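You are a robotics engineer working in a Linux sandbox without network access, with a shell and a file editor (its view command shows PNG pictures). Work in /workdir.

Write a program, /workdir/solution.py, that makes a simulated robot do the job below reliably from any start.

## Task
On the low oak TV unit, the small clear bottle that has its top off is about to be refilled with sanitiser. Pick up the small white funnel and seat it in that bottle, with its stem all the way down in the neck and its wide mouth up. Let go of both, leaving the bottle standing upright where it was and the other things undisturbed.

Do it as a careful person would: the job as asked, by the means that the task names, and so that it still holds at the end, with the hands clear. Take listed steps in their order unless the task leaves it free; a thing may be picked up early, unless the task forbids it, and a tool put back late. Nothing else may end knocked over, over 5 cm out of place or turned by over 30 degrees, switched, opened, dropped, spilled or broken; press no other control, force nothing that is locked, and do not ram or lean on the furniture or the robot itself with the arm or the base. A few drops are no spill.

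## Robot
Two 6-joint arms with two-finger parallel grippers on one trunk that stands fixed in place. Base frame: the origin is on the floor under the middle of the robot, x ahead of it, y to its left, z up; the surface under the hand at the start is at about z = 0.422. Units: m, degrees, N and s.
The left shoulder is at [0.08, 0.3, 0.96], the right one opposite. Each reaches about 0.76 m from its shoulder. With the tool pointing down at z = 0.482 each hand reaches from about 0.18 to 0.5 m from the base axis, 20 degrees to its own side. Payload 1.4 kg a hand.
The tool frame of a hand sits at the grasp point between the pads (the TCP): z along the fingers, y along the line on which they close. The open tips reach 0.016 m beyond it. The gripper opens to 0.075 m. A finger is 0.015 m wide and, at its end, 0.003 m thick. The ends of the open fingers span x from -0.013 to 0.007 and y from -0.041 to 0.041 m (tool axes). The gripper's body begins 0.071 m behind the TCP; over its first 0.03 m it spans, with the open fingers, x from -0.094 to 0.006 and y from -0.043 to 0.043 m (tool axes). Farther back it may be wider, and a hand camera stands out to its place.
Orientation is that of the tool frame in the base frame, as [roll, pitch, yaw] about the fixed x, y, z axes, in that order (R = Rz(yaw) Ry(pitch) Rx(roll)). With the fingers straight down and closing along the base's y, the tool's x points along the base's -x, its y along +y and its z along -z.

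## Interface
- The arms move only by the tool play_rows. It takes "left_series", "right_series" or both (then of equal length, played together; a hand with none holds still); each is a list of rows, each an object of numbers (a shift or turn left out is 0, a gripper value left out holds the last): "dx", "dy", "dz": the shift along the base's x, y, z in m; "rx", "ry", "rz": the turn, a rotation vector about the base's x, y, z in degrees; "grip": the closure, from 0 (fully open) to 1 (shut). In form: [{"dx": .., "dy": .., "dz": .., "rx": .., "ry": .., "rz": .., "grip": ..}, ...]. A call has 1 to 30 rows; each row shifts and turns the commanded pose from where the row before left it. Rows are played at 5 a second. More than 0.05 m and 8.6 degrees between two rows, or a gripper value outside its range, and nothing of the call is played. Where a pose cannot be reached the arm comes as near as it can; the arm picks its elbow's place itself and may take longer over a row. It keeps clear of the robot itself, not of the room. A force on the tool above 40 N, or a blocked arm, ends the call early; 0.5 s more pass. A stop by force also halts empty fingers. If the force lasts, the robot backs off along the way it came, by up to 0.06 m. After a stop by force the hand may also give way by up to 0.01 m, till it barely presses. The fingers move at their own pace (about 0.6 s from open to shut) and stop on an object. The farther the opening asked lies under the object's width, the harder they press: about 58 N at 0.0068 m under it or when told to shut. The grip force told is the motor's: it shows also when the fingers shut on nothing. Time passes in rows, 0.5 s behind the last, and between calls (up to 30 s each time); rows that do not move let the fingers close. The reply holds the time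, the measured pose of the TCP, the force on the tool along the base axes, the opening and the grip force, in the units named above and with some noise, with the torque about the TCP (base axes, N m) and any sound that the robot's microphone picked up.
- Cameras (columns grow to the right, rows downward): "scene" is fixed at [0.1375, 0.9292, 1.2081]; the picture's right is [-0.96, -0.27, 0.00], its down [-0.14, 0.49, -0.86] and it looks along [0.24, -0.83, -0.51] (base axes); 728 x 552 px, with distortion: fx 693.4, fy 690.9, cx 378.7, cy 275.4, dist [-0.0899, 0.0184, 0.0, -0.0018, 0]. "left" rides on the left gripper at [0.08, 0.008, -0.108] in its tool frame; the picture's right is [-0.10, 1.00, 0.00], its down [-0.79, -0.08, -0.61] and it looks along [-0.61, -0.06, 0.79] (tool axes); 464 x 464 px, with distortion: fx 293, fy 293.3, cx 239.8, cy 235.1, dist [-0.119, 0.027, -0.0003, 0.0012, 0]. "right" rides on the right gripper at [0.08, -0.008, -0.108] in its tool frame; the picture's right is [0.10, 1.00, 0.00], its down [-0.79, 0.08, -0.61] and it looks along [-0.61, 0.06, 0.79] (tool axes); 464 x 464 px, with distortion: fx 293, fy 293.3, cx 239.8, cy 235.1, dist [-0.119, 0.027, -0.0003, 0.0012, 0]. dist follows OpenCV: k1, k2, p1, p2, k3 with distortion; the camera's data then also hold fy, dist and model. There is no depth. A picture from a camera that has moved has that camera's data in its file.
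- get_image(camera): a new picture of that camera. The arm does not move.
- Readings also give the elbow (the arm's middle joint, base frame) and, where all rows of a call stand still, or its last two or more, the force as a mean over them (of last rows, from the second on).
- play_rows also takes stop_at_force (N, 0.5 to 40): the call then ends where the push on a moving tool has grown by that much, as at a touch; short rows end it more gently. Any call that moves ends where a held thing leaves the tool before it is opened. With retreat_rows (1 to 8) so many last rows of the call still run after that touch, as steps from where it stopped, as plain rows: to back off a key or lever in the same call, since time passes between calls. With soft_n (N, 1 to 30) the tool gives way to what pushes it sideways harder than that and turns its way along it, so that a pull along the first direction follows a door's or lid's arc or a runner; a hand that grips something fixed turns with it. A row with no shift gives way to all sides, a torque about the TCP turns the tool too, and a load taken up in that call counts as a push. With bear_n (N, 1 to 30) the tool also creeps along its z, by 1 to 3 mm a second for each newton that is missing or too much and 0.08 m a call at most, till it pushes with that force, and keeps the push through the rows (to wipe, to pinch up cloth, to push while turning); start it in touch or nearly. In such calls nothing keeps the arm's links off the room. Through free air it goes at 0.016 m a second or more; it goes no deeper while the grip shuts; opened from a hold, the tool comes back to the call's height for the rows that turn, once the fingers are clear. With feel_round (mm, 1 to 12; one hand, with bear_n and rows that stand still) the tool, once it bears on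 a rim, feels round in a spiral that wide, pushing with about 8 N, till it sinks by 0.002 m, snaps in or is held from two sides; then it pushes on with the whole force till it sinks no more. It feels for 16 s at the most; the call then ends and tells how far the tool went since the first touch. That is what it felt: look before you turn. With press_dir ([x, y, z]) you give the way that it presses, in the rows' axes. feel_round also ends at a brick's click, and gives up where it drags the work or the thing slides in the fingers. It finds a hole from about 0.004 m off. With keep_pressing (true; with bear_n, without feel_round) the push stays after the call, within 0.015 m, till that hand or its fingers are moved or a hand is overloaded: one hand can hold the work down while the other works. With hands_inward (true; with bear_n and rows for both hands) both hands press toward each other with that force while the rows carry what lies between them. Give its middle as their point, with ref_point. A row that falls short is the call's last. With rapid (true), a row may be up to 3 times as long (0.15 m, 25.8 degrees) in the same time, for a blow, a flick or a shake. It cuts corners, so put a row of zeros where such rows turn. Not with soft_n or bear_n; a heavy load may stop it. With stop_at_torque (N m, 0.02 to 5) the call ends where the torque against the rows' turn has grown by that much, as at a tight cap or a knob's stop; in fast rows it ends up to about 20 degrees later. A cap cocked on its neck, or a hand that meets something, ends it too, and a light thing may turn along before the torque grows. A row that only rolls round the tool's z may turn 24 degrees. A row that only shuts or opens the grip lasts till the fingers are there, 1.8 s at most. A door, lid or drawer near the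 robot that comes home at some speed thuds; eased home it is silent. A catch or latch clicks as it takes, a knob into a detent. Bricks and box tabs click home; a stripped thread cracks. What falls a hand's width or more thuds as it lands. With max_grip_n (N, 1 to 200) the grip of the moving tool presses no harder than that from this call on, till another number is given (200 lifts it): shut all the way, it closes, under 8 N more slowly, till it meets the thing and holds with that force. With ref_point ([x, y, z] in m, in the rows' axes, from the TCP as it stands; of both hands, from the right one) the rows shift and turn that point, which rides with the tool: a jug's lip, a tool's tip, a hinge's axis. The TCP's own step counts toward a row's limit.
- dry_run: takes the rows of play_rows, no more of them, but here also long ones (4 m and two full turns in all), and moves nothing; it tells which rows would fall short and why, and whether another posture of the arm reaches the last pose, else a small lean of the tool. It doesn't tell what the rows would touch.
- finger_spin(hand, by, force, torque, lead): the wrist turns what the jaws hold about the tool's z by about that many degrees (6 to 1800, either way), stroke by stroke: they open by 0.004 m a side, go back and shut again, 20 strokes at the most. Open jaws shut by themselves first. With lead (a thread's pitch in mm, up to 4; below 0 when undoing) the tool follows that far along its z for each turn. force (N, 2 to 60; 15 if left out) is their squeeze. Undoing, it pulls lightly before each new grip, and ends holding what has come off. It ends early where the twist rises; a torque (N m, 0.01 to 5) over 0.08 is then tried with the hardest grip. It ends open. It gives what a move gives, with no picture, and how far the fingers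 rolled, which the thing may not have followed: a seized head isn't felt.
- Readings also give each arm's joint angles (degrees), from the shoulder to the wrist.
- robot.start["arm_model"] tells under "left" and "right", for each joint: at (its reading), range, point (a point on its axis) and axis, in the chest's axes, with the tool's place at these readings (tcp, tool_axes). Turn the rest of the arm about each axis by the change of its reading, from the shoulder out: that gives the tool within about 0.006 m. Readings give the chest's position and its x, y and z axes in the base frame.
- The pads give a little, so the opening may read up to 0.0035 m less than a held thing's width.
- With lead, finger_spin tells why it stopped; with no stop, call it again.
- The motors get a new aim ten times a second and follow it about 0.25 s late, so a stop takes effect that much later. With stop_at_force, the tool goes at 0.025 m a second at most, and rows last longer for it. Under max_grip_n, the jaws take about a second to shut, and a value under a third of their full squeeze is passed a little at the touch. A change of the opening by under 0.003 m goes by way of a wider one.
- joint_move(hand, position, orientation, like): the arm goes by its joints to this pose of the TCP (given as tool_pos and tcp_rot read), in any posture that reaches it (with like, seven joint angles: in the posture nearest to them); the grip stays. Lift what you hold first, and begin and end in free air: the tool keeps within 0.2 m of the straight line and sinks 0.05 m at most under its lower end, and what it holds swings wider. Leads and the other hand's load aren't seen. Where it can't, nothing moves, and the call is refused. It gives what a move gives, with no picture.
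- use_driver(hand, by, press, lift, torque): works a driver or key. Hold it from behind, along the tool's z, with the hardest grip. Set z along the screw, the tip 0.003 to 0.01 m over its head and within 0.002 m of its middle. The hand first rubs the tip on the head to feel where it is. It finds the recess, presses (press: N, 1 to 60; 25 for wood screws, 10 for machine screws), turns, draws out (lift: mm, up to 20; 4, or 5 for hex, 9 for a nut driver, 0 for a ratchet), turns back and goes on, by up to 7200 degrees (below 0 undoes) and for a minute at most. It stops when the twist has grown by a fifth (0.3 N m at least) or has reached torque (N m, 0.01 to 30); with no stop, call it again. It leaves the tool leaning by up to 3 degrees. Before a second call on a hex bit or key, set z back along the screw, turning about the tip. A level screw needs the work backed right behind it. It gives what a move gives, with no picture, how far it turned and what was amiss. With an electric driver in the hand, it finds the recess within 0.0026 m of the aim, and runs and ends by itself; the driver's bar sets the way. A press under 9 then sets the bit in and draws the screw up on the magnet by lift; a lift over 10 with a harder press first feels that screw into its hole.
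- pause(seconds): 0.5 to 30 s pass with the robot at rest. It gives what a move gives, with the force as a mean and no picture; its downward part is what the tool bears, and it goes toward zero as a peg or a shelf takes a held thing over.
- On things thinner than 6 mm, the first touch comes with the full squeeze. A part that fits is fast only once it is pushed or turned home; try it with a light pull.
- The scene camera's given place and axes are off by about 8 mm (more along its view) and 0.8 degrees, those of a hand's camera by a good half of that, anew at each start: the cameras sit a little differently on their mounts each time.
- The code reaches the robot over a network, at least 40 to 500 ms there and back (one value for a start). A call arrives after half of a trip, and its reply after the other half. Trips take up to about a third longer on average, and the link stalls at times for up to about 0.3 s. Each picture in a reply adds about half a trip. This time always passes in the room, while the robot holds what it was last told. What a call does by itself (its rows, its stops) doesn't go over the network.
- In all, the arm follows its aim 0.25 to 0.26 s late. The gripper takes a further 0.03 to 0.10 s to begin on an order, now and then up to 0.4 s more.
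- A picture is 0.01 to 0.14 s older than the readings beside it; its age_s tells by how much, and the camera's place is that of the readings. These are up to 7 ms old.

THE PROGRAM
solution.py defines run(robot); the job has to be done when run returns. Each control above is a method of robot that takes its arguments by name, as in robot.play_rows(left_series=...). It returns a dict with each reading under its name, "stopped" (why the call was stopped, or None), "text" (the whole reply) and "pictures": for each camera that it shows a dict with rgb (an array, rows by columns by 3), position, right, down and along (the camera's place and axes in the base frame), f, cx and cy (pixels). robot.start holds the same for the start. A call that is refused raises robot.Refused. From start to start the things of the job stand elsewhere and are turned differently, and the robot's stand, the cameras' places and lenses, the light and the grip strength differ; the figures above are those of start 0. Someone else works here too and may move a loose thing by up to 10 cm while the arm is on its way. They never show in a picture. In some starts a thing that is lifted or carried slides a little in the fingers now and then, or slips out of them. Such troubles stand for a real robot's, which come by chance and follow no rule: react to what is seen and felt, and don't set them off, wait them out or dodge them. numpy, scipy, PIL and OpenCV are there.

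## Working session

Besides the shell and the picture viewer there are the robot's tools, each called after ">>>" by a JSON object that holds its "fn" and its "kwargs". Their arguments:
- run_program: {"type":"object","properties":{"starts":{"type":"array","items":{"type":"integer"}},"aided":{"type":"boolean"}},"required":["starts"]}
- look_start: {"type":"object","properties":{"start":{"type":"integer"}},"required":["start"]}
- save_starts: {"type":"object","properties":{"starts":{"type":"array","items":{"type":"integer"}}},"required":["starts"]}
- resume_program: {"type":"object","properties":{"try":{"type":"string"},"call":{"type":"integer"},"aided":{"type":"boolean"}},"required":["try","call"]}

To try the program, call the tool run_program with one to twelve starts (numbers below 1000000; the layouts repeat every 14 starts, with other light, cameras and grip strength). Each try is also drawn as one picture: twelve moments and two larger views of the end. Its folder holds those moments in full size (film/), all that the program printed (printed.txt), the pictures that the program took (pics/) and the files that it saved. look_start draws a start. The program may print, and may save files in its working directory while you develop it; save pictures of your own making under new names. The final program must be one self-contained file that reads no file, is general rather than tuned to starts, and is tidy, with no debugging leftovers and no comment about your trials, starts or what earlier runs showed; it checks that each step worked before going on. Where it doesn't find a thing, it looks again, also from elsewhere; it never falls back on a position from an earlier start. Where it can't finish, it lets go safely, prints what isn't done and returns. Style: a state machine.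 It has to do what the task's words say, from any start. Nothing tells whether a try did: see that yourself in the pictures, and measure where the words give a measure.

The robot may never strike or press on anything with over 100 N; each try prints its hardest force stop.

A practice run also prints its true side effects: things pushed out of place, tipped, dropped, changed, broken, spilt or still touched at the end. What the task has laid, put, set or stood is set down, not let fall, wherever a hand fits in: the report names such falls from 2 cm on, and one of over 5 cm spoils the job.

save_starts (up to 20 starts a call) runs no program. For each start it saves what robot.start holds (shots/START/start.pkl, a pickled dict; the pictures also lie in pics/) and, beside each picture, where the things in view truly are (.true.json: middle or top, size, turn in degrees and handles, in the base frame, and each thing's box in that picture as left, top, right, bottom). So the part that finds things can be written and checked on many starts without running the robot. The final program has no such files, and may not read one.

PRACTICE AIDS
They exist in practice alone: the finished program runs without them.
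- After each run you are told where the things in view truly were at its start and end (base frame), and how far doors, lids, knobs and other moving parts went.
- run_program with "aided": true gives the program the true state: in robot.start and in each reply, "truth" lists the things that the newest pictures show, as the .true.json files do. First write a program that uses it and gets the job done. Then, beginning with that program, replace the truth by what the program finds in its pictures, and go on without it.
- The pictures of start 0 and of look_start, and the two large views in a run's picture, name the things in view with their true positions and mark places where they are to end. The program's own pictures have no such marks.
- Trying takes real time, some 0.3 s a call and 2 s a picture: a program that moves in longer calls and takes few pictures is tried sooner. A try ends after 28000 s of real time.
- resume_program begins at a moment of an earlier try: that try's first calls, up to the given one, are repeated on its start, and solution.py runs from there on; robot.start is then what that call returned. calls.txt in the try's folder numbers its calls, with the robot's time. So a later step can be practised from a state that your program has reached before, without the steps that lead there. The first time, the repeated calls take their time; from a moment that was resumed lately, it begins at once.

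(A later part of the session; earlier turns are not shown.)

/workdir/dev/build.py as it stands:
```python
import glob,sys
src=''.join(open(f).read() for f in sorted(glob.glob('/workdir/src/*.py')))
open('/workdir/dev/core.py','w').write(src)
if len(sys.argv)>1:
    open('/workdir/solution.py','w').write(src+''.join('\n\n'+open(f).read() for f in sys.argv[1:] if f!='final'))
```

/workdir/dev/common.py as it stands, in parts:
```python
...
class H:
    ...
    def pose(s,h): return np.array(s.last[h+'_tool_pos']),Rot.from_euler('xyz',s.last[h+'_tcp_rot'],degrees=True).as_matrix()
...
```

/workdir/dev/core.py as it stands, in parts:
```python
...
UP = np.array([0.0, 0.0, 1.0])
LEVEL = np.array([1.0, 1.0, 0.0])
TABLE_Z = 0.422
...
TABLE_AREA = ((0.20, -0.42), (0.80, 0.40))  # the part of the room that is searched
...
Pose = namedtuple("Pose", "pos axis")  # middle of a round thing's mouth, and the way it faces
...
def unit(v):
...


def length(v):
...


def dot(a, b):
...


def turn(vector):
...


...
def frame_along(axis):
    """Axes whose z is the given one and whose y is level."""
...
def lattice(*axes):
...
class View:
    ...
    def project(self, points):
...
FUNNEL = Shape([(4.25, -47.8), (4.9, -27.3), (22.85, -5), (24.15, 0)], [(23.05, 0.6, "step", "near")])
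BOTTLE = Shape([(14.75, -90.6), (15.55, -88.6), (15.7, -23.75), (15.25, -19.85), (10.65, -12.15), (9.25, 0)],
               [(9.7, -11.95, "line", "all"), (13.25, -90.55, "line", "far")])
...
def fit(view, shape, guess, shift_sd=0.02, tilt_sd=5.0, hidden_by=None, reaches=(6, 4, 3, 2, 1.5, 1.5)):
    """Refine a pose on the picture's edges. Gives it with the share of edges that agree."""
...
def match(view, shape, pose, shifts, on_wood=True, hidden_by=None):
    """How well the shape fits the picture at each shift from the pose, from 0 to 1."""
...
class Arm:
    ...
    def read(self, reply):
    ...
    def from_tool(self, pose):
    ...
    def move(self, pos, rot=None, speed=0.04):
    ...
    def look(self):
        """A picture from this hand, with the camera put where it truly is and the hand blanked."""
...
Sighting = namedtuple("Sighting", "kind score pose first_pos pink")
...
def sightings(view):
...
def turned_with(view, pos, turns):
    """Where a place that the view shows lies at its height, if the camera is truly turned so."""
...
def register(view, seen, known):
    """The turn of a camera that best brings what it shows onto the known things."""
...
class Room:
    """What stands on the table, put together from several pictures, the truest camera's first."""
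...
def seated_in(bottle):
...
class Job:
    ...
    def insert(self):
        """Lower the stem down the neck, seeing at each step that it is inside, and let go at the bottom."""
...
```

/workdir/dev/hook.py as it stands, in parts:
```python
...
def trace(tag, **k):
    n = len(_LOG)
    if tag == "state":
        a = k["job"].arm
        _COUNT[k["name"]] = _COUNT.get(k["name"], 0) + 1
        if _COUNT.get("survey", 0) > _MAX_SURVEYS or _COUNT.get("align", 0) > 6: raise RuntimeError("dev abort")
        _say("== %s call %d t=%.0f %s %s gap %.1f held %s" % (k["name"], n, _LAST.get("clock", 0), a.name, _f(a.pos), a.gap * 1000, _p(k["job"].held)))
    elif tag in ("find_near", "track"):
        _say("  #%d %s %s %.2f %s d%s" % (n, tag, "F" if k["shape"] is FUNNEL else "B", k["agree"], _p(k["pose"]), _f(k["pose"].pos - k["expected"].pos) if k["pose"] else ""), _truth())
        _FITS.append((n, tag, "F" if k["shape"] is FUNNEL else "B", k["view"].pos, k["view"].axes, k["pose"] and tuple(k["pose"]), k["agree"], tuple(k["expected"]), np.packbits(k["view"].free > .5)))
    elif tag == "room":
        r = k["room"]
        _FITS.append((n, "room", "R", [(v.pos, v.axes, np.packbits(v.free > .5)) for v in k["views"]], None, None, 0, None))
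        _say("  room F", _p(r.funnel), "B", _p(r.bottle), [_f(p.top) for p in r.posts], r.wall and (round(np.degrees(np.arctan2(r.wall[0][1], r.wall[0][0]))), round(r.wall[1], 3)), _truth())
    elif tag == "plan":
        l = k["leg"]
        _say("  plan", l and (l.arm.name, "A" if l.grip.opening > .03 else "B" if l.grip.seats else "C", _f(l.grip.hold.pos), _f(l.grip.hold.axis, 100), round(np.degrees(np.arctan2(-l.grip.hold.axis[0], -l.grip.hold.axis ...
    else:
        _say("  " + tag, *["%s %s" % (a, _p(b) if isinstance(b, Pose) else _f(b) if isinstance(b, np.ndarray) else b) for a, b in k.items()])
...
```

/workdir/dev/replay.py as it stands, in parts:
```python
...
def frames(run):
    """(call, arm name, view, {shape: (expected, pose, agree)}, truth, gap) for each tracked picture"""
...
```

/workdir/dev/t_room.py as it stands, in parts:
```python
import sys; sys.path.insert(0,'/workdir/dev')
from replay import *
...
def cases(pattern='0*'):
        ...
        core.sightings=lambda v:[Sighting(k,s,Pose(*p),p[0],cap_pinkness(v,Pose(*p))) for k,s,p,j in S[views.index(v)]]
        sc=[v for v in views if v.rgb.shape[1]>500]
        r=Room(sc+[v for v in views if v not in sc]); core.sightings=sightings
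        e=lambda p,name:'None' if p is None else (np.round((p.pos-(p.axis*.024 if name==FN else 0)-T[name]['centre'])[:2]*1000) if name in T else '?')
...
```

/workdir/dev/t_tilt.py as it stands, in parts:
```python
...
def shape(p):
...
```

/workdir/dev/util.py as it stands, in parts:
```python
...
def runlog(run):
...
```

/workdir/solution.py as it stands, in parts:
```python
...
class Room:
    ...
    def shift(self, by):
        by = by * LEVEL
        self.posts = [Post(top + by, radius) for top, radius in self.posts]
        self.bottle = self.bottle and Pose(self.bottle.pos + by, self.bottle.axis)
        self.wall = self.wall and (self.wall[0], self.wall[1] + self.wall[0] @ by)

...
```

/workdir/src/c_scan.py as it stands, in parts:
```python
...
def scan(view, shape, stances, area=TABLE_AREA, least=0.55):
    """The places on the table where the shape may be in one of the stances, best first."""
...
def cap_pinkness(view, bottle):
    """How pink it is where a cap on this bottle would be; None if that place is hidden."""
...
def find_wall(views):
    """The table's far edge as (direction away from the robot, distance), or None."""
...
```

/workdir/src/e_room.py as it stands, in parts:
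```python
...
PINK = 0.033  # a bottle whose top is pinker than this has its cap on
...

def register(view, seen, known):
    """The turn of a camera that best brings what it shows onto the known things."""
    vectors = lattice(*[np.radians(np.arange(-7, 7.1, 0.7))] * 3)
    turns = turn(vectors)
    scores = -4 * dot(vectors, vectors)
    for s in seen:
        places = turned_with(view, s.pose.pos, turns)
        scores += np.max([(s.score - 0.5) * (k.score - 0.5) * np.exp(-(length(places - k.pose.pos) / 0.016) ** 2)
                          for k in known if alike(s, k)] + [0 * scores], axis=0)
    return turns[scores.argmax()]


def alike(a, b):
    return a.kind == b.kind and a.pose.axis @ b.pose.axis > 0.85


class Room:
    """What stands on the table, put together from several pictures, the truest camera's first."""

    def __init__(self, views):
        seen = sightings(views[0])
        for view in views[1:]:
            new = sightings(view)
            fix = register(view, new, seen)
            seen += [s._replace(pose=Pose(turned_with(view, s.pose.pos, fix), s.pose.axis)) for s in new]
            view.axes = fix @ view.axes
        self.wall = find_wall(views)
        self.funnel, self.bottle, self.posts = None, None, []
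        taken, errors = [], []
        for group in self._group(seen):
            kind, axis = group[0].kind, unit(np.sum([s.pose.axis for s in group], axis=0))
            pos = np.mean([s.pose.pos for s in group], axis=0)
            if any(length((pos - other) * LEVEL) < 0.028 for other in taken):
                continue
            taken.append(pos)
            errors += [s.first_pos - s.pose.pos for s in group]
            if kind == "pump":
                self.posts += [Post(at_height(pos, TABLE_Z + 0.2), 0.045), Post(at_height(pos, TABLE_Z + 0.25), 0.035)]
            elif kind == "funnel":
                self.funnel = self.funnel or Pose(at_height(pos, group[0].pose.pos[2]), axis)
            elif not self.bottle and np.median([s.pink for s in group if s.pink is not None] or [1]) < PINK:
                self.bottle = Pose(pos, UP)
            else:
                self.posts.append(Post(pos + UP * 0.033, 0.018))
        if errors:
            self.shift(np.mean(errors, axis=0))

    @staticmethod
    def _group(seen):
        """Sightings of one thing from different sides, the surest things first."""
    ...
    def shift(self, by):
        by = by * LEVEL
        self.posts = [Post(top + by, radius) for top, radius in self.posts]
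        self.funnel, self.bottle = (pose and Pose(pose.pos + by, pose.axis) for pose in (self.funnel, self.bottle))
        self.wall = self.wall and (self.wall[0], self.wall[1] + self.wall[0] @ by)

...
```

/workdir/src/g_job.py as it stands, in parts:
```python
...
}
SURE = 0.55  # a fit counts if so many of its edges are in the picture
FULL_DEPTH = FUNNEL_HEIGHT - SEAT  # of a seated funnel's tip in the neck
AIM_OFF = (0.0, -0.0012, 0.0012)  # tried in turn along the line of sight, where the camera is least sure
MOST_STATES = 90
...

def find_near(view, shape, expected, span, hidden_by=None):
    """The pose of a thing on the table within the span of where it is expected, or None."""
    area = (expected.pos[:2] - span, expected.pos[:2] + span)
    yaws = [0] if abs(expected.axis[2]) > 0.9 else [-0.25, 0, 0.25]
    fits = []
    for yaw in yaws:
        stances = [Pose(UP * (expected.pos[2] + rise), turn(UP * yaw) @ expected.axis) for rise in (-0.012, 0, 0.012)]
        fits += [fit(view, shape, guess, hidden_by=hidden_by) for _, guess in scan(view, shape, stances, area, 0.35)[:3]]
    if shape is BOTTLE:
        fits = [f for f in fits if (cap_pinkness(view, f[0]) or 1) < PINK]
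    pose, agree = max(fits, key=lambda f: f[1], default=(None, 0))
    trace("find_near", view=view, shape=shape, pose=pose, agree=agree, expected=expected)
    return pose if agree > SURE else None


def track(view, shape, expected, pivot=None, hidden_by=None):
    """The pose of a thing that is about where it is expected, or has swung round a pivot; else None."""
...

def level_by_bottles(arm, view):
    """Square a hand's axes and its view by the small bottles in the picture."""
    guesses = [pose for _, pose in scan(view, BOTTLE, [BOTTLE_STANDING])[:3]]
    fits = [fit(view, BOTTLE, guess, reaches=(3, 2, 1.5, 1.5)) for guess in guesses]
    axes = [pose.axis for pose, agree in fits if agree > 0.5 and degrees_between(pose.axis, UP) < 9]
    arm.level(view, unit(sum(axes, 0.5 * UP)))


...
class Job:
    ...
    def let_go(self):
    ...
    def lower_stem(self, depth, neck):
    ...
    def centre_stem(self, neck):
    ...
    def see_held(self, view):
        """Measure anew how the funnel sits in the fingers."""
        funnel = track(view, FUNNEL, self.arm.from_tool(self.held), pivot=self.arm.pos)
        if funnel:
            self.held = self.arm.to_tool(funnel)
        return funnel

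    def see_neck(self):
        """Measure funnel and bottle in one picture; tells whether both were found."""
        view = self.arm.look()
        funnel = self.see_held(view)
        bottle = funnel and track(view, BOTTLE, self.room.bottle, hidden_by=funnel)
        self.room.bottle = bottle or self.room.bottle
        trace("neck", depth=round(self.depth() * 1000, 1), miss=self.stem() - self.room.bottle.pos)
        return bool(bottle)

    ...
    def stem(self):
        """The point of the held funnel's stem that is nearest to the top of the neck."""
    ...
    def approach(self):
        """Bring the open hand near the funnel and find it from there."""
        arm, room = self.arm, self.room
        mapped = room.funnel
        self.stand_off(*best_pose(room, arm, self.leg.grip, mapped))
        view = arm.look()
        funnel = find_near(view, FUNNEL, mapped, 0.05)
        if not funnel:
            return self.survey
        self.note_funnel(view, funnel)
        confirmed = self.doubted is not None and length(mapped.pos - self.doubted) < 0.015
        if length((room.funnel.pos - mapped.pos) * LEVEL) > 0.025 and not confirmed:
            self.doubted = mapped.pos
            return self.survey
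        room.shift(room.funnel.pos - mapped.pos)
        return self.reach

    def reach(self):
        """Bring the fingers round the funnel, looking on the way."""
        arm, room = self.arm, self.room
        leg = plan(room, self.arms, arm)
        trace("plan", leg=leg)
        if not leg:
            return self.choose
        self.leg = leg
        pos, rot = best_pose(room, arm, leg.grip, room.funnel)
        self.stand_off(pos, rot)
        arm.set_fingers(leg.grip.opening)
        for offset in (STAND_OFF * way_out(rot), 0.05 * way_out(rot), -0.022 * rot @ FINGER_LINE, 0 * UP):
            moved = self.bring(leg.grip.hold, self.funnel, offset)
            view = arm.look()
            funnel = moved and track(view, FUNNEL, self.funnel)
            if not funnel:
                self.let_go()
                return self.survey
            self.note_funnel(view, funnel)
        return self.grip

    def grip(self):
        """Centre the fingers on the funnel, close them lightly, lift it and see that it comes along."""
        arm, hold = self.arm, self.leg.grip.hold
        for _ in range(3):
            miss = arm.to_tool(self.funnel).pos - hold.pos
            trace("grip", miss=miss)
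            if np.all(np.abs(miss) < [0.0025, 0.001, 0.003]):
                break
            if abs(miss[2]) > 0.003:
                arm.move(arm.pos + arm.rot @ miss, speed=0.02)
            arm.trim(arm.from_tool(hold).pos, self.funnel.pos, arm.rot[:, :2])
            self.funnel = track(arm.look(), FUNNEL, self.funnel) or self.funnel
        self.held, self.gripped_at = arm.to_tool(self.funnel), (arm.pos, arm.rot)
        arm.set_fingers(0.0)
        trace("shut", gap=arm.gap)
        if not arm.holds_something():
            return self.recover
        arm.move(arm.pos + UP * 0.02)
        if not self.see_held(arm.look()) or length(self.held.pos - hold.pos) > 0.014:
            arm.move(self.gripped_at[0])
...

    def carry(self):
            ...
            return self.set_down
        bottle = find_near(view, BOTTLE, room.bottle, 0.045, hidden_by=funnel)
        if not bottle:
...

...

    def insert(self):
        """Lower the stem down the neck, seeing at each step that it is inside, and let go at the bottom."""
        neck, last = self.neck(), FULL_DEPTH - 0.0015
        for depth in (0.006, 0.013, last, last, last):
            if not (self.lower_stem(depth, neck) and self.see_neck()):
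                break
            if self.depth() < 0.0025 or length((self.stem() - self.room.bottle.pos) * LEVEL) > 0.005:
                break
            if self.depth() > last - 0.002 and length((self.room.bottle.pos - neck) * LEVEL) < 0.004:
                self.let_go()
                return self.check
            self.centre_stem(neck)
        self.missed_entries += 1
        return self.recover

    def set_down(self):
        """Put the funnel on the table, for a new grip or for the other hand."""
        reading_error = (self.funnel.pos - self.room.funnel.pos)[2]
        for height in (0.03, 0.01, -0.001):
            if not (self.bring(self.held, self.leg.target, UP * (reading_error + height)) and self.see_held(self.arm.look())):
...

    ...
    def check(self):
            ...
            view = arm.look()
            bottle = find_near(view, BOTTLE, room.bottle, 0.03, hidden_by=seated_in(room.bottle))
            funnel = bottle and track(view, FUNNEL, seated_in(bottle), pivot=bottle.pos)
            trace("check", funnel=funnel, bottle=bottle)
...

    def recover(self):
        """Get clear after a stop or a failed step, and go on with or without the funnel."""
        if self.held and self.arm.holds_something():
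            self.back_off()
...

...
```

```bash
cd /workdir; cat > dev/v_room.py <<'E'
import sys; sys.path.insert(0,'/workdir/dev')
from t_room import *
for run,n,views,T,S in cases(sys.argv[1]):
    if n!=int(sys.argv[2]): continue
    core.sightings=lambda v:[Sighting(k,s,Pose(*p),p[0],cap_pinkness(v,Pose(*p))) for k,s,p,j in S[views.index(v)]]
    views0=[v for v in views if v.rgb.shape[1]>500]; views0+=[v for v in views if v not in views0]
    ims=[]; seen=[]
    for i,v in enumerate(views0):
        new=core.sightings(v); fix=register(v,new,seen) if i else np.eye(3)
        print('view',i,'fix',Rotation.from_matrix(fix).as_rotvec(degrees=True))
        im=v.rgb.astype(np.uint8)[...,::-1].copy()
        for s in new:
            s2=s._replace(pose=Pose(turned_with(v,s.pose.pos,fix),s.pose.axis)); seen.append(s2)
            if s.score>.66 or s.kind!='funnel': print('   ',s.kind[0],round(s.score,2),s2.pose.pos[:2]*1000,s.pose.axis if s.kind=='funnel' else s.pink and round(s.pink,3))
            cv2.circle(im,tuple(int(x) for x in v.project(s.pose.pos)),4,{'funnel':(0,255,0),'bottle':(255,0,0),'pump':(0,0,255)}[s.kind],1)
        ims.append(cv2.resize(im[::-1,::-1] if i else im,(480,480)))
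    ims+=[0*ims[0]]*(-len(ims)%3)
    cv2.imwrite('/tmp/o.png',np.vstack([np.hstack(ims[i:i+3]) for i in range(0,len(ims),3)]))
    r=Room(views0); print([p.top*1000 for p in r.posts]); print({k:t['centre'] for k,t in T.items()})
E
python3 dev/v_room.py 008_start10 11
```

```text
view 0 fix [0. 0. 0.]
    f 1.0 [545.8  94.2] [0. 0. 1.]
    f 0.75 [559.2  69.5] [-0. -0. -1.]
    b 0.59 [622.1  13.3] 0.017
    p 0.48 [650.2 -16.8] 0.017
view 1 fix [ 2.8 -1.4  2.8]
    f 1.0 [545.1  95.3] [0. 0. 1.]
    f 0.83 [571.9  76.2] [ 0.7 -0.7  0.4]
    f 0.8 [303.4  54.4] [-0.  -0.9  0.4]
    f 0.77 [548.5 -37.1] [-0.8  0.5  0.4]
    f 0.72 [738.   23.1] [-0. -0. -1.]
    b 0.92 [552.4 -37.8] None
    b 0.87 [616.9  10.5] 0.043
    b 0.63 [635.1  -9.3] 0.05
view 2 fix [ 2.8  2.1 -0.7]
    f 0.99 [543.1  94.4] [0. 0. 1.]
    f 0.91 [560.7 117.4] [-0.5 -0.8  0.4]
    f 0.77 [742.  347.2] [0.7 0.7 0.4]
    f 0.73 [713.4   3.5] [-0.  -0.9  0.4]
    f 0.72 [648.8  32.7] [-0.9 -0.2  0.4]
    b 0.84 [551.8 -60.6] 0.053
    b 0.77 [625.9   8. ] 0.061
    b 0.72 [655.4  33.2] 0.036
    p 0.79 [ 385.5 -218.4] 0.004
view 3 fix [4.9 0.7 2.8]
    f 0.99 [546.2  96.8] [0. 0. 1.]
    f 0.71 [594.  -75.8] [0.5 0.8 0.4]
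    f 0.66 [674.9 -13.9] [0.2 0.9 0.4]
    b 0.95 [ 441.9 -121.1] 0.008
    b 0.86 [551.3 -42. ] 0.017
    b 0.81 [619.2   9.2] 0.056
view 4 fix [2.1 2.1 0.7]
    f 0.99 [539.5  97.8] [0. 0. 1.]
    f 0.72 [648.5 299.3] [0.2 0.9 0.4]
    b 0.92 [ 446.4 -144.1] -0.003
    b 0.83 [555.6 -49.2] 0.059
    b 0.83 [620.   11.1] 0.052
    b 0.62 [665.3 299.7] None
    b 0.6 [608.  240.9] -0.023
    p 0.85 [ 386.3 -208.6] -0.01
[array([625.3, -17.8, 546. ]), array([557.6, -71.3, 546. ]), array([ 390.4, -241.8,  622. ]), array([ 390.4, -241.8,  672. ])]
{'small funnel': [0.545, 0.07, 0.445], 'small white-topped spray bottle': [0.452, -0.163, 0.467], 'large black pump head': [0.409, -0.229, 0.654], 'large black pump top': [0.405, -0.234, 0.531], 'large black-topped pump bottle': [0.405, -0.234, 0.52], 'small pink pump': [0.565, -0.075, 0.533], 'pink pump top': [0.561, -0.072, 0.474], 'pink spray button': [0.623, -0.014, 0.533], 'clear spray cover': [0.623, -0.014, 0.529], 'small pink-topped lotion bottle': [0.561, -0.072, 0.467], 'pink spray top': [0.623, -0.014, 0.475], 'small pink-topped spray bottle': [0.623, -0.014, 0.467]}
```

View /tmp/o.png

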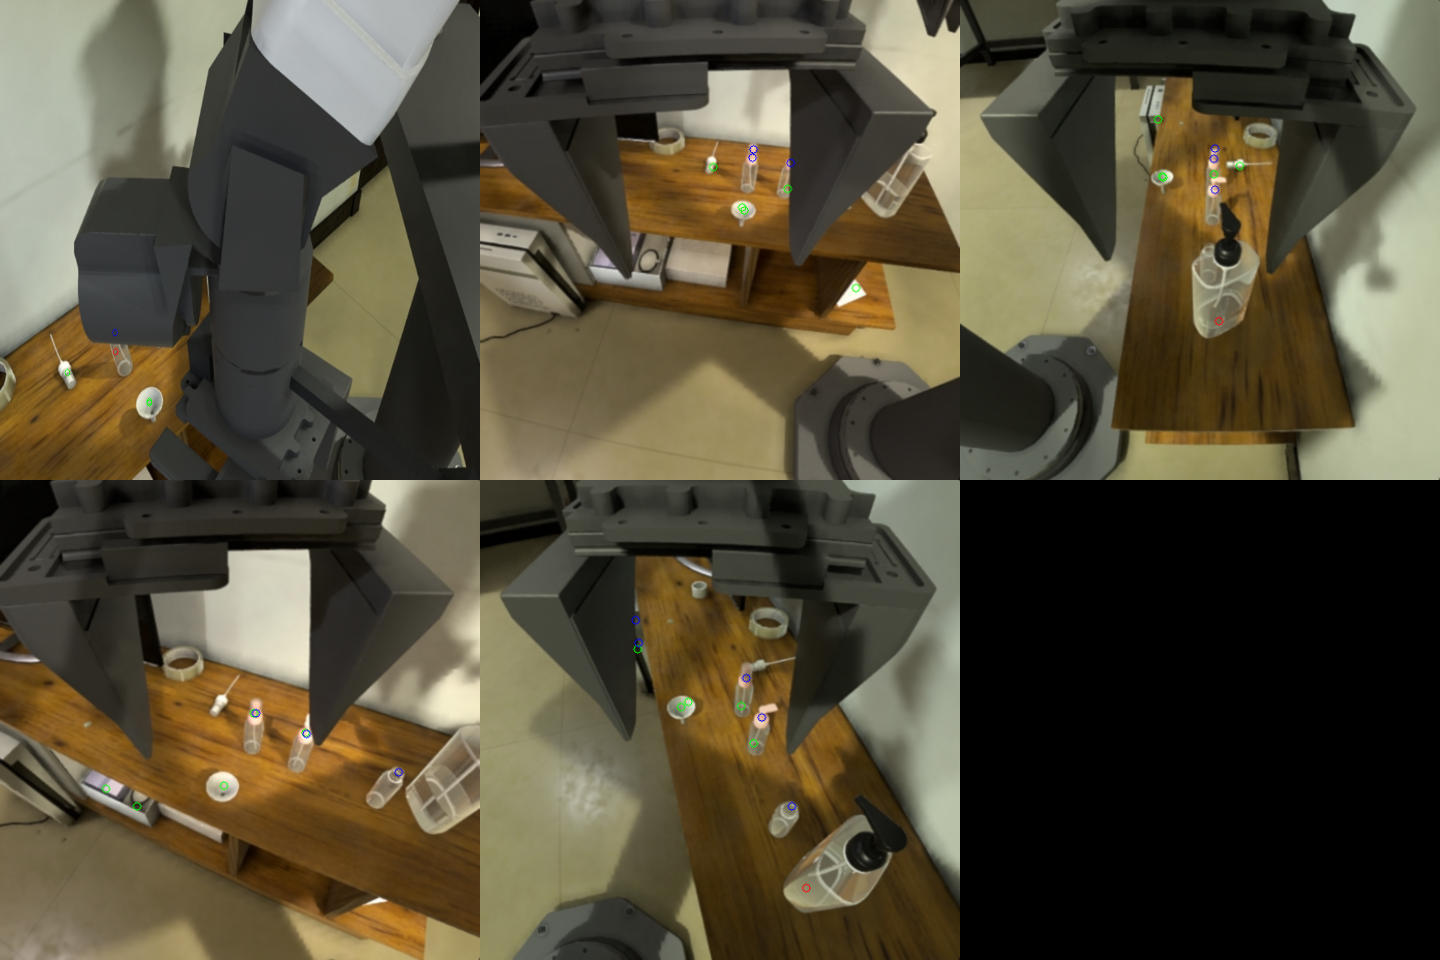

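```bash
cd /workdir; python3 - <<'E'
p='src/e_room.py'; s=open(p).read()
a=s.index('def register'); b=s.index('        self.wall = find_wall')
s=s[:a]+'''def alike(a, b):
    return a.kind == b.kind and a.pose.axis @ b.pose.axis > 0.85


def register(views):
    """Turn each view till what it shows falls on what the others show, since no camera is quite true."""
    vectors = lattice(*[np.radians(np.arange(-7, 7.1, 0.7))] * 3)
    turns = turn(vectors)
    seen = [sightings(view) for view in views]
    fixes = [np.eye(3)] * len(views)
    for spread in (0.04, 0.025, 0.016, 0.016):
        for i, view in enumerate(views):
            scores = -60 * dot(vectors, vectors) * length(view.pos - np.r_[np.mean(TABLE_AREA, axis=0), TABLE_Z]) ** 2
            for s in seen[i]:
                places = turned_with(view, s.first_pos, turns)
                for others in seen[:i] + seen[i + 1:]:
                    votes = [(o.score - 0.5) * np.exp(-(length(places - o.pose.pos) / spread) ** 2)
                             for o in others if alike(s, o)]
                    scores += (s.score - 0.5) * np.max(votes + [0 * scores], axis=0)
            fixes[i] = turns[scores.argmax()]
            seen[i] = [s._replace(pose=Pose(turned_with(view, s.first_pos, fixes[i]), s.pose.axis)) for s in seen[i]]
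    for view, fix in zip(views, fixes):
        view.axes = fix @ view.axes
    return sum(seen, [])


class Room:
    """What stands on the table, put together from several pictures."""

    def __init__(self, views):
        seen = register(views)
'''+s[b:]
open(p,'w').write(s)
p='dev/t_room.py'; s=open(p).read()
s=s.replace('''        sc=[v for v in views if v.rgb.shape[1]>500]
        r=Room(sc+[v for v in views if v not in sc]);''','''        r=Room(views);''')
open(p,'w').write(s)
p='dev/v_room.py'; s=open(p).read()
a=s.index('    views0=['); 
s=s[:a]+'''    ims=[]; ax=[v.axes for v in views]; r=Room(views)
    for i,v in enumerate(views):
        fix=v.axes@ax[i].T; v.axes=ax[i]
        print('view',i,'fix',Rotation.from_matrix(fix).as_rotvec(degrees=True))
        im=v.rgb.astype(np.uint8)[...,::-1].copy()
        for s in core.sightings(v):
            if s.score>.66 or s.kind!='funnel': print('   ',s.kind[0],round(s.score,2),turned_with(v,s.pose.pos,fix)[:2]*1000,s.pose.axis if s.kind=='funnel' else s.pink and round(s.pink,3))
            cv2.circle(im,tuple(int(x) for x in v.project(s.pose.pos)),4,{'funnel':(0,255,0),'bottle':(255,0,0),'pump':(0,0,255)}[s.kind],1)
        ims.append(cv2.resize(im[::-1,::-1] if im.shape[1]<500 else im,(480,480)))
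    ims+=[0*ims[0]]*(-len(ims)%3)
    cv2.imwrite('/tmp/o.png',np.vstack([np.hstack(ims[i:i+3]) for i in range(0,len(ims),3)]))
    print([p.top*1000 for p in r.posts]); print({k:t['centre'] for k,t in T.items() if 'bottle' in k or 'funnel' in k})
'''
open(p,'w').write(s)
E
python3 dev/build.py; time python3 dev/t_room.py
```

```text
008_start0 11 F [ 6. -0.] 1.0 0 B [10.  0.] posts 6 (-44, 0.605)
008_start10 11 F [ 2. -3.] 1.0 0 B [-3. -1.] posts 4 (-46, 0.636)
008_start12 11 F [6. 4.] 1.0 0 B [6. 4.] posts 4 (-44, 0.598)
008_start13 11 F [ 8. -8.] 1.0 0 B [ 6. -6.] posts 4 (-44, 0.655)
008_start13 35 F [-11.   7.] 0.4 67 B [-12.   9.] posts 5 (-43, 0.633)
008_start13 54 F [-7.  5.] 0.4 67 B [-9.  6.] posts 5 (-44, 0.634)
008_start13 71 F [-5. 12.] 0.4 67 B [-7. 13.] posts 5 (-44, 0.629)
008_start13 108 F [476. 368.] 0.4 93 B [-14.   3.] posts 4 (-43, 0.636)
008_start2 11 F [ 6. -2.] 1.0 0 B [ 7. -4.] posts 4 (-46, 0.593)
008_start2 34 F [15.  4.] 0.4 67 B [ 8. -3.] posts 4 (-48, 0.585)
008_start2 76 F [13. -3.] 1.0 0 B [20. -0.] posts 4 (-46, 0.6)
008_start6 11 F [3. 2.] 1.0 0 B [1. 2.] posts 4 (-46, 0.588)
008_start6 107 F [15.  3.] 1.0 0 B [13.  4.] posts 4 (-46, 0.597)
009_start10 11 F [-2. -7.] 1.0 0 B [-7. -5.] posts 4 (-48, 0.626)
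009_start11 11 F [-8. -5.] 1.0 0 B [-12.  -9.] posts 5 (-46, 0.58)
009_start11 61 F [-16. -13.] 1.0 0 B [-19. -16.] posts 5 (-44, 0.587)
009_start11 110 F [1. 4.] 1.0 0 B [1. 4.] posts 4 (-44, 0.588)
009_start13 11 F [ 2. -4.] 1.0 0 B [ 2. -4.] posts 4 (-46, 0.639)
009_start3 11 F [ 2. -1.] 1.0 0 B [ 1. -2.] posts 4 (-43, 0.604)
009_start6 11 F [-4.  4.] 1.0 0 B [-1.  2.] posts 4 (-44, 0.59)
009_start9 11 F [ 4. -9.] 1.0 0 B [ 3. -9.] posts 4 (-46, 0.594)
real	0m14.681s
user	0m14.644s
sys	0m0.188s
```

```bash
cd /workdir; python3 dev/v_room.py 009_start11 61;  python3 dev/v_room.py 008_start0 11 | tail -2; python3 dev/v_room.py 008_start13 54 | tail -2
```

```text
view 0 fix [ 4.2 -4.9  1.4]
    f 0.86 [426.4  23.8] [0. 0. 1.]
    f 0.83 [635.6  72.7] [0.5 0.8 0.4]
    f 0.76 [749.7 407.3] [ 0.7 -0.7  0.4]
    f 0.73 [612.9  36.7] [0. 0. 1.]
    f 0.7 [784.7 -70.3] [0.8 0.5 0.4]
    b 0.91 [ 620.3 -132.8] 0.023
    b 0.77 [642.8  77.1] 0.06
    b 0.61 [605.4  42. ] 0.066
    b 0.58 [ 244.8 -336.5] -0.015
    p 0.59 [ 415.  -158.4] 0.015
view 1 fix [-1.4 -0.  -0.7]
    f 0.76 [805.3   0.7] [ 0.7 -0.7  0.4]
    f 0.72 [783.1  24. ] [0. 0. 1.]
    f 0.7 [284.3  41.2] [-0.2 -0.9  0.4]
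    b 0.89 [553.1  -3.3] 0.057
    b 0.87 [616.   56.8] 0.06
    b 0.63 [ 621.7 -131.4] None
view 2 fix [1.4 0.  0.7]
    f 1.0 [423.9  22.2] [0. 0. 1.]
    f 0.73 [709.4  99.8] [0.9 0.  0.4]
    b 0.86 [ 617.4 -133.5] 0.005
    b 0.82 [554.8  -6.4] 0.059
    b 0.66 [651.6  71.3] 0.04
    b 0.58 [616.4  50.2] 0.061
    p 0.82 [ 400.9 -157.7] -0.003
view 3 fix [ 0.  -0.7 -2.1]
    f 1.0 [425.   21.9] [0. 0. 1.]
    b 0.85 [618.8  53.1] 0.064
    b 0.84 [554.9  -2.9] 0.05
    b 0.62 [ 617.7 -131.1] 0.012
    p 0.77 [ 401.1 -155.6] 0.016
view 4 fix [-0.7  0.  -1.4]
    f 1.0 [425.9  23.1] [0. 0. 1.]
    b 0.96 [ 615.5 -133.7] 0.019
    b 0.81 [617.9  50.5] 0.059
    b 0.79 [555.5  -5. ] 0.075
    b 0.62 [725.9  88. ] 0.011
    p 0.74 [ 399.7 -159. ] 0.002
[array([542.7, -16.5, 546. ]), array([603. ,  38.5, 546. ]), array([ 392.3, -169.7,  622. ]), array([ 392.3, -169.7,  672. ]), array([635.3,  62.1, 546. ])]
{'small funnel': [0.429, 0.024, 0.445], 'small white-topped spray bottle': [0.626, -0.129, 0.467], 'large black-topped pump bottle': [0.405, -0.163, 0.52], 'small pink-topped lotion bottle': [0.561, -0.001, 0.467], 'small pink-topped spray bottle': [0.623, 0.057, 0.467]}
[array([571.3,  -2.4, 546. ]), array([633.9,  58.9, 546. ]), array([ 410.5, -164.6,  622. ]), array([ 410.5, -164.6,  672. ]), array([664.3,  60.9, 546. ]), array([657.9,  25.7, 546. ])]
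{'small funnel': [0.536, 0.137, 0.445], 'small white-topped spray bottle': [0.486, -0.017, 0.467], 'large black-topped pump bottle': [0.405, -0.163, 0.52], 'small pink-topped lotion bottle': [0.561, -0.001, 0.467], 'small pink-topped spray bottle': [0.623, 0.057, 0.467]}
[array([588.6, -32.3, 546. ]), array([650.5,  25.8, 546. ]), array([ 434.5, -185.5,  622. ]), array([ 434.5, -185.5,  672. ]), array([680.4,  35.7, 546. ])]
{'small funnel': [0.48, -0.051, 0.435], 'small white-topped spray bottle': [0.639, -0.097, 0.467], 'large black-topped pump bottle': [0.441, -0.199, 0.52], 'small pink-topped lotion bottle': [0.596, -0.037, 0.467], 'small pink-topped spray bottle': [0.658, 0.022, 0.467]}
```

```bash
cd /workdir; python3 - <<'E'
p='src/e_room.py'; s=open(p).read()
s=s.replace('''        seen = register(views)
        self.wall = find_wall(views)
        self.funnel, self.bottle, self.posts = None, None, []
        taken, errors = [], []
        for group in self._group(seen):
            kind, axis = group[0].kind, unit(np.sum([s.pose.axis for s in group], axis=0))
            pos = np.mean([s.pose.pos for s in group], axis=0)
''','''        groups = self._group(register(views))
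        drift = np.median([s.pose.pos - s.first_pos for group in groups for s in group] or [0 * UP], axis=0)
        for view in views:
            view.pos = view.pos - drift
        self.wall = find_wall(views)
        self.funnel, self.bottle, self.posts = None, None, []
        taken = []
        for group in groups:
            kind, axis = group[0].kind, unit(np.sum([s.pose.axis for s in group], axis=0))
            pos = np.mean([s.pose.pos for s in group], axis=0) - drift
''')
s=s.replace('''            errors += [s.first_pos - s.pose.pos for s in group]
''','').replace('''        if errors:
            self.shift(np.mean(errors, axis=0))
''','')
s=s.replace('''        self.funnel, self.bottle = (pose and Pose(pose.pos + by, pose.axis) for pose in (self.funnel, self.bottle))
''','''        self.bottle = self.bottle and Pose(self.bottle.pos + by, self.bottle.axis)
''')
open(p,'w').write(s)

p='src/g_job.py'; s=open(p).read()
a=s.index('def find_near'); b=s.index('def level_by_bottles')
s=s[:a]+'''def track(view, shape, expected, rivals=(), hidden_by=None):
    """A thing's pose, about where it is expected or else at a rival guess, and the share of edges that agree."""
    steps = np.arange(-0.009, 0.0091, 0.001)
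    shifts = lattice(steps, steps, [0.0]) @ frame_along(unit(expected.pos - view.pos)).T

    def fits_from(guess):
        scores = match(view, shape, guess, shifts, on_wood=False, hidden_by=hidden_by)
        return [fit(view, shape, Pose(guess.pos + shift, guess.axis), 0.008, 5.0, hidden_by)
                for shift in (0 * UP, shifts[scores.argmax()])]

    fits = fits_from(expected)
    if max(agree for _, agree in fits) < PLAIN:
        fits += [(pose, agree - 0.06) for guess in rivals for pose, agree in fits_from(guess)]
    pose, agree = max(fits, key=lambda f: f[1])
    trace("track", view=view, shape=shape, pose=pose, agree=agree, expected=expected)
    return pose, agree


def track_funnel(view, expected, pivot=None):
    """The funnel's pose, if it is about where it is expected or has swung round the pivot; else None."""
    steps = np.radians([-42, -28, -14, 0, 14, 28, 42])
    swings = turn(lattice(steps, steps, [0.0]) @ frame_along(expected.axis).T)
    rivals = [] if pivot is None else [Pose(pivot + s @ (expected.pos - pivot), s @ expected.axis) for s in swings]
    pose, agree = track(view, FUNNEL, expected, rivals)
    return pose if agree > SURE else None


def track_bottle(view, top, hidden_by):
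    """The pose of the upright bottle with its top about there, or None. Its clear neck is easily misjudged."""
    rivals = [Pose(top + UP * rise, UP) for rise in (-0.012, -0.006, 0.006, 0.012)]
    pose, agree = track(view, BOTTLE, Pose(top, UP), rivals, hidden_by)
    return pose if agree > SURE else None


def search(view, shape, expected, span, hidden_by=None):
    """Fits of a thing on the table within the span of where it is expected, the best first."""
    area = (expected.pos[:2] - span, expected.pos[:2] + span)
    fits = []
    for yaw in [0] if abs(expected.axis[2]) > 0.9 else [-0.25, 0, 0.25]:
        for rise in (-0.012, 0, 0.012):
            stance = Pose(UP * (expected.pos[2] + rise), turn(UP * yaw) @ expected.axis)
            fits += [fit(view, shape, guess, hidden_by=hidden_by) for _, guess in scan(view, shape, [stance], area, 0.35)[:2]]
    fits.sort(key=lambda f: -f[1])
    trace("find_near", view=view, shape=shape, pose=fits and fits[0][0], agree=fits[0][1] if fits else 0, expected=expected)
    return fits


def find_funnel(view, expected):
    return next((pose for pose, agree in search(view, FUNNEL, expected, 0.05) if agree > SURE), None)


def find_bottle(view, expected, hidden_by):
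    for pose, _ in search(view, BOTTLE, Pose(expected.pos, UP), 0.045, hidden_by)[:3]:
        bottle = track_bottle(view, pose.pos, hidden_by)
        if bottle and (cap_pinkness(view, bottle) or 0) < PINK:
            return bottle
    return None


'''+s[b:]
s=s.replace('''SURE = 0.55  # a fit counts if so many of its edges are in the picture
''','''SURE, PLAIN = 0.55, 0.8  # shares of a fit's edges that the picture must show, and that leave no doubt
''')
s=s.replace("AIM_OFF = (0.0, -0.0012, 0.0012)","AIM_OFF = (0.0, 0.0015, -0.0015, 0.0, 0.003, -0.003)")
s=s.replace("track(view, FUNNEL, self.arm.from_tool(self.held), pivot=self.arm.pos)","track_funnel(view, self.arm.from_tool(self.held), pivot=self.arm.pos)")
s=s.replace("track(view, BOTTLE, self.room.bottle, hidden_by=funnel)","track_bottle(view, self.room.bottle.pos, funnel)")
s=s.replace("find_near(view, FUNNEL, mapped, 0.05)","find_funnel(view, mapped)")
s=s.replace("track(view, FUNNEL, self.funnel)","track_funnel(view, self.funnel)").replace("track(arm.look(), FUNNEL, self.funnel)","track_funnel(arm.look(), self.funnel)")
s=s.replace("find_near(view, BOTTLE, room.bottle, 0.045, hidden_by=funnel)","find_bottle(view, room.bottle, funnel)")
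s=s.replace("find_near(view, BOTTLE, room.bottle, 0.03, hidden_by=seated_in(room.bottle))","find_bottle(view, room.bottle, seated_in(room.bottle))")
s=s.replace("track(view, FUNNEL, seated_in(bottle), pivot=bottle.pos)","track_funnel(view, seated_in(bottle), pivot=bottle.pos)")
a=s.index('    def insert(self)'); b=s.index('    def set_down')
s=s[:a]+'''    def insert(self):
        """Lower the stem down the neck, seeing at each step that it is inside, and let go at the bottom."""
        neck, last = self.neck(), FULL_DEPTH - 0.0015
        top = self.room.bottle.pos
        for depth in (0.0045, 0.012, last, last, last):
            if not (self.lower_stem(depth, neck) and self.see_neck()):
                break
            if self.depth() < 0.0025 or length((self.stem() - self.room.bottle.pos) * LEVEL) > 0.005:
                break
            if self.depth() > last - 0.002 and length((self.room.bottle.pos - top) * LEVEL) < 0.004:
                self.let_go()
                return self.check
            self.centre_stem(neck)
        self.missed_entries += 1
        self.room.bottle = Pose(top, UP)
        self.arm.move(self.arm.pos + UP * (0.015 + self.depth()))
        return self.align if self.missed_entries % 3 and self.see_neck() else self.recover

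'''+s[b:]
s=s.replace('''        """Get clear after a stop or a failed step, and go on with or without the funnel."""
''','''        """Get clear after a stop or a failed step, and go on with or without the funnel."""
''')
open(p,'w').write(s)
p='dev/hook.py'; s=open(p).read()
s=s.replace('_COUNT.get("align", 0) > 6','_COUNT.get("align", 0) > 9')
open(p,'w').write(s)
E
python3 dev/build.py; python3 dev/t_room.py | cut -c1-70
cat > /tmp/t5.py <<'E'
import sys; sys.path.insert(0,'/workdir/dev')
from replay import *
for run in sys.argv[1:]:
  L=runlog(run); near={f[0] for f in L['fits'] if f[1]=='find_near' and f[2]=='B'}
  for n,name,v,fs,T,gap in frames(run):
    if n in near:
        t=time.time(); e=fs['B'][0]; F=fs.get('F',(0,None))[1]
        b=find_bottle(v,e,F); print(run,n,'old',fs['B'][1] and fs['B'][1].pos*1000,round(fs['B'][2],2),'new',b and (b.pos*1000,np.degrees(b.axis[:2])),round(time.time()-t,1))
    if run=='009_start6' and n==87:
        core.trace=lambda tag,**k:print(k['agree'],k['pose'].pos*1000,np.degrees(k['pose'].axis[:2]))
        track_funnel(v,fs['F'][0],pivot=fs['F'][0].pos);track_funnel(v,fs['F'][0]); core.trace=lambda *a,**k:None
E
python3 /tmp/t5.py 009_start11 009_start6 009_start13
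```

```text
008_start0 11 F [7. 1.] 1.0 0 B [11.  2.] posts 6 (-44, 0.603)
008_start10 11 F [ 5. -1.] 1.0 0 B [-0.  1.] posts 4 (-46, 0.633)
008_start12 11 F [8. 5.] 1.0 0 B [8. 5.] posts 4 (-44, 0.598)
008_start13 11 F [11. -8.] 1.0 0 B [ 9. -6.] posts 4 (-44, 0.657)
008_start13 35 F [-9. -6.] 0.4 67 B [-10.  -4.] posts 5 (-43, 0.647)
008_start13 54 F [-10.  -2.] 0.4 67 B [-13.  -2.] posts 5 (-44, 0.633)
008_start13 71 F [-6. 13.] 0.4 67 B [-8. 14.] posts 5 (-43, 0.638)
008_start13 108 F [480. 365.] 0.4 93 B [-10.   1.] posts 4 (-43, 0.638
008_start2 11 F [ 6. -5.] 1.0 0 B [ 7. -8.] posts 4 (-46, 0.598)
008_start2 34 F [11.  4.] 0.4 67 B [ 4. -4.] posts 4 (-48, 0.583)
008_start2 76 F [ 8. -4.] 1.0 0 B [15. -1.] posts 4 (-46, 0.598)
008_start6 11 F [ 8. -4.] 1.0 0 B [ 5. -4.] posts 4 (-46, 0.593)
008_start6 107 F [15. -5.] 1.0 0 B [13. -4.] posts 4 (-46, 0.603)
009_start10 11 F [ -4. -15.] 1.0 0 B [ -9. -13.] posts 4 (-46, 0.638)
009_start11 11 F [1. 4.] 1.0 0 B [-3. -0.] posts 5 (-46, 0.583)
009_start11 61 F [-5.  2.] 1.0 0 B [-9. -1.] posts 5 (-44, 0.588)
009_start11 110 F [2. 4.] 1.0 0 B [2. 4.] posts 4 (-44, 0.588)
009_start13 11 F [-1. -6.] 1.0 0 B [-1. -6.] posts 4 (-46, 0.638)
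009_start3 11 F [ 2. -2.] 1.0 0 B [ 1. -4.] posts 4 (-44, 0.593)
009_start6 11 F [2. 1.] 1.0 0 B [ 5. -0.] posts 4 (-44, 0.598)
009_start9 11 F [ 2. -9.] 1.0 0 B [ 1. -9.] posts 4 (-46, 0.593)
009_start11 31 old [ 620.5 -127.5  493.2] 0.58 new (array([ 620.7, -127.3,  506.4]), array([0.4, 1.1])) 0.6
009_start11 79 old [ 622.3 -128.9  497. ] 0.61 new (array([ 625.8, -130. ,  507.6]), array([0.5, 1.3])) 0.3
009_start6 29 old [ 411.8 -109.5  509.4] 0.88 new (array([ 411.8, -109.5,  509.4]), array([ 0.6, -0.6])) 0.3
009_start6 51 old [ 415.7 -108.9  510.4] 0.94 new (array([ 415.7, -108.9,  510.4]), array([-0.1, -0. ])) 0.3
009_start6 77 old [ 415.4 -109.3  509.7] 0.92 new (array([ 415.4, -109.3,  509.7]), array([0., 0.])) 0.3
0.7206703910614525 [ 413.3 -113.3  560.1] [ 0.  -1.3]
0.7206703910614525 [ 413.3 -113.3  560.1] [ 0.  -1.3]
009_start6 99 old [ 412.1 -108.7  508.9] 0.87 new (array([ 412.1, -108.7,  508.9]), array([ 0.4, -1.8])) 0.3
009_start6 129 old [ 414.9 -110.4  510.8] 0.86 new (array([ 415. , -110.1,  510.9]), array([0.3, 1. ])) 0.3
009_start13 31 old [ 641.2 -100.   514.1] 0.96 new (array([ 641.2, -100. ,  514.1]), array([-0.5,  3.3])) 0.3
009_start13 71 old [641.2 -93.1 516.3] 0.97 new (array([641.2, -93.1, 516.3]), array([-1. , -0.9])) 0.2
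```

```bash
cd /workdir; python3 dev/build.py dev/hook.py
```

```text
(no output)
```

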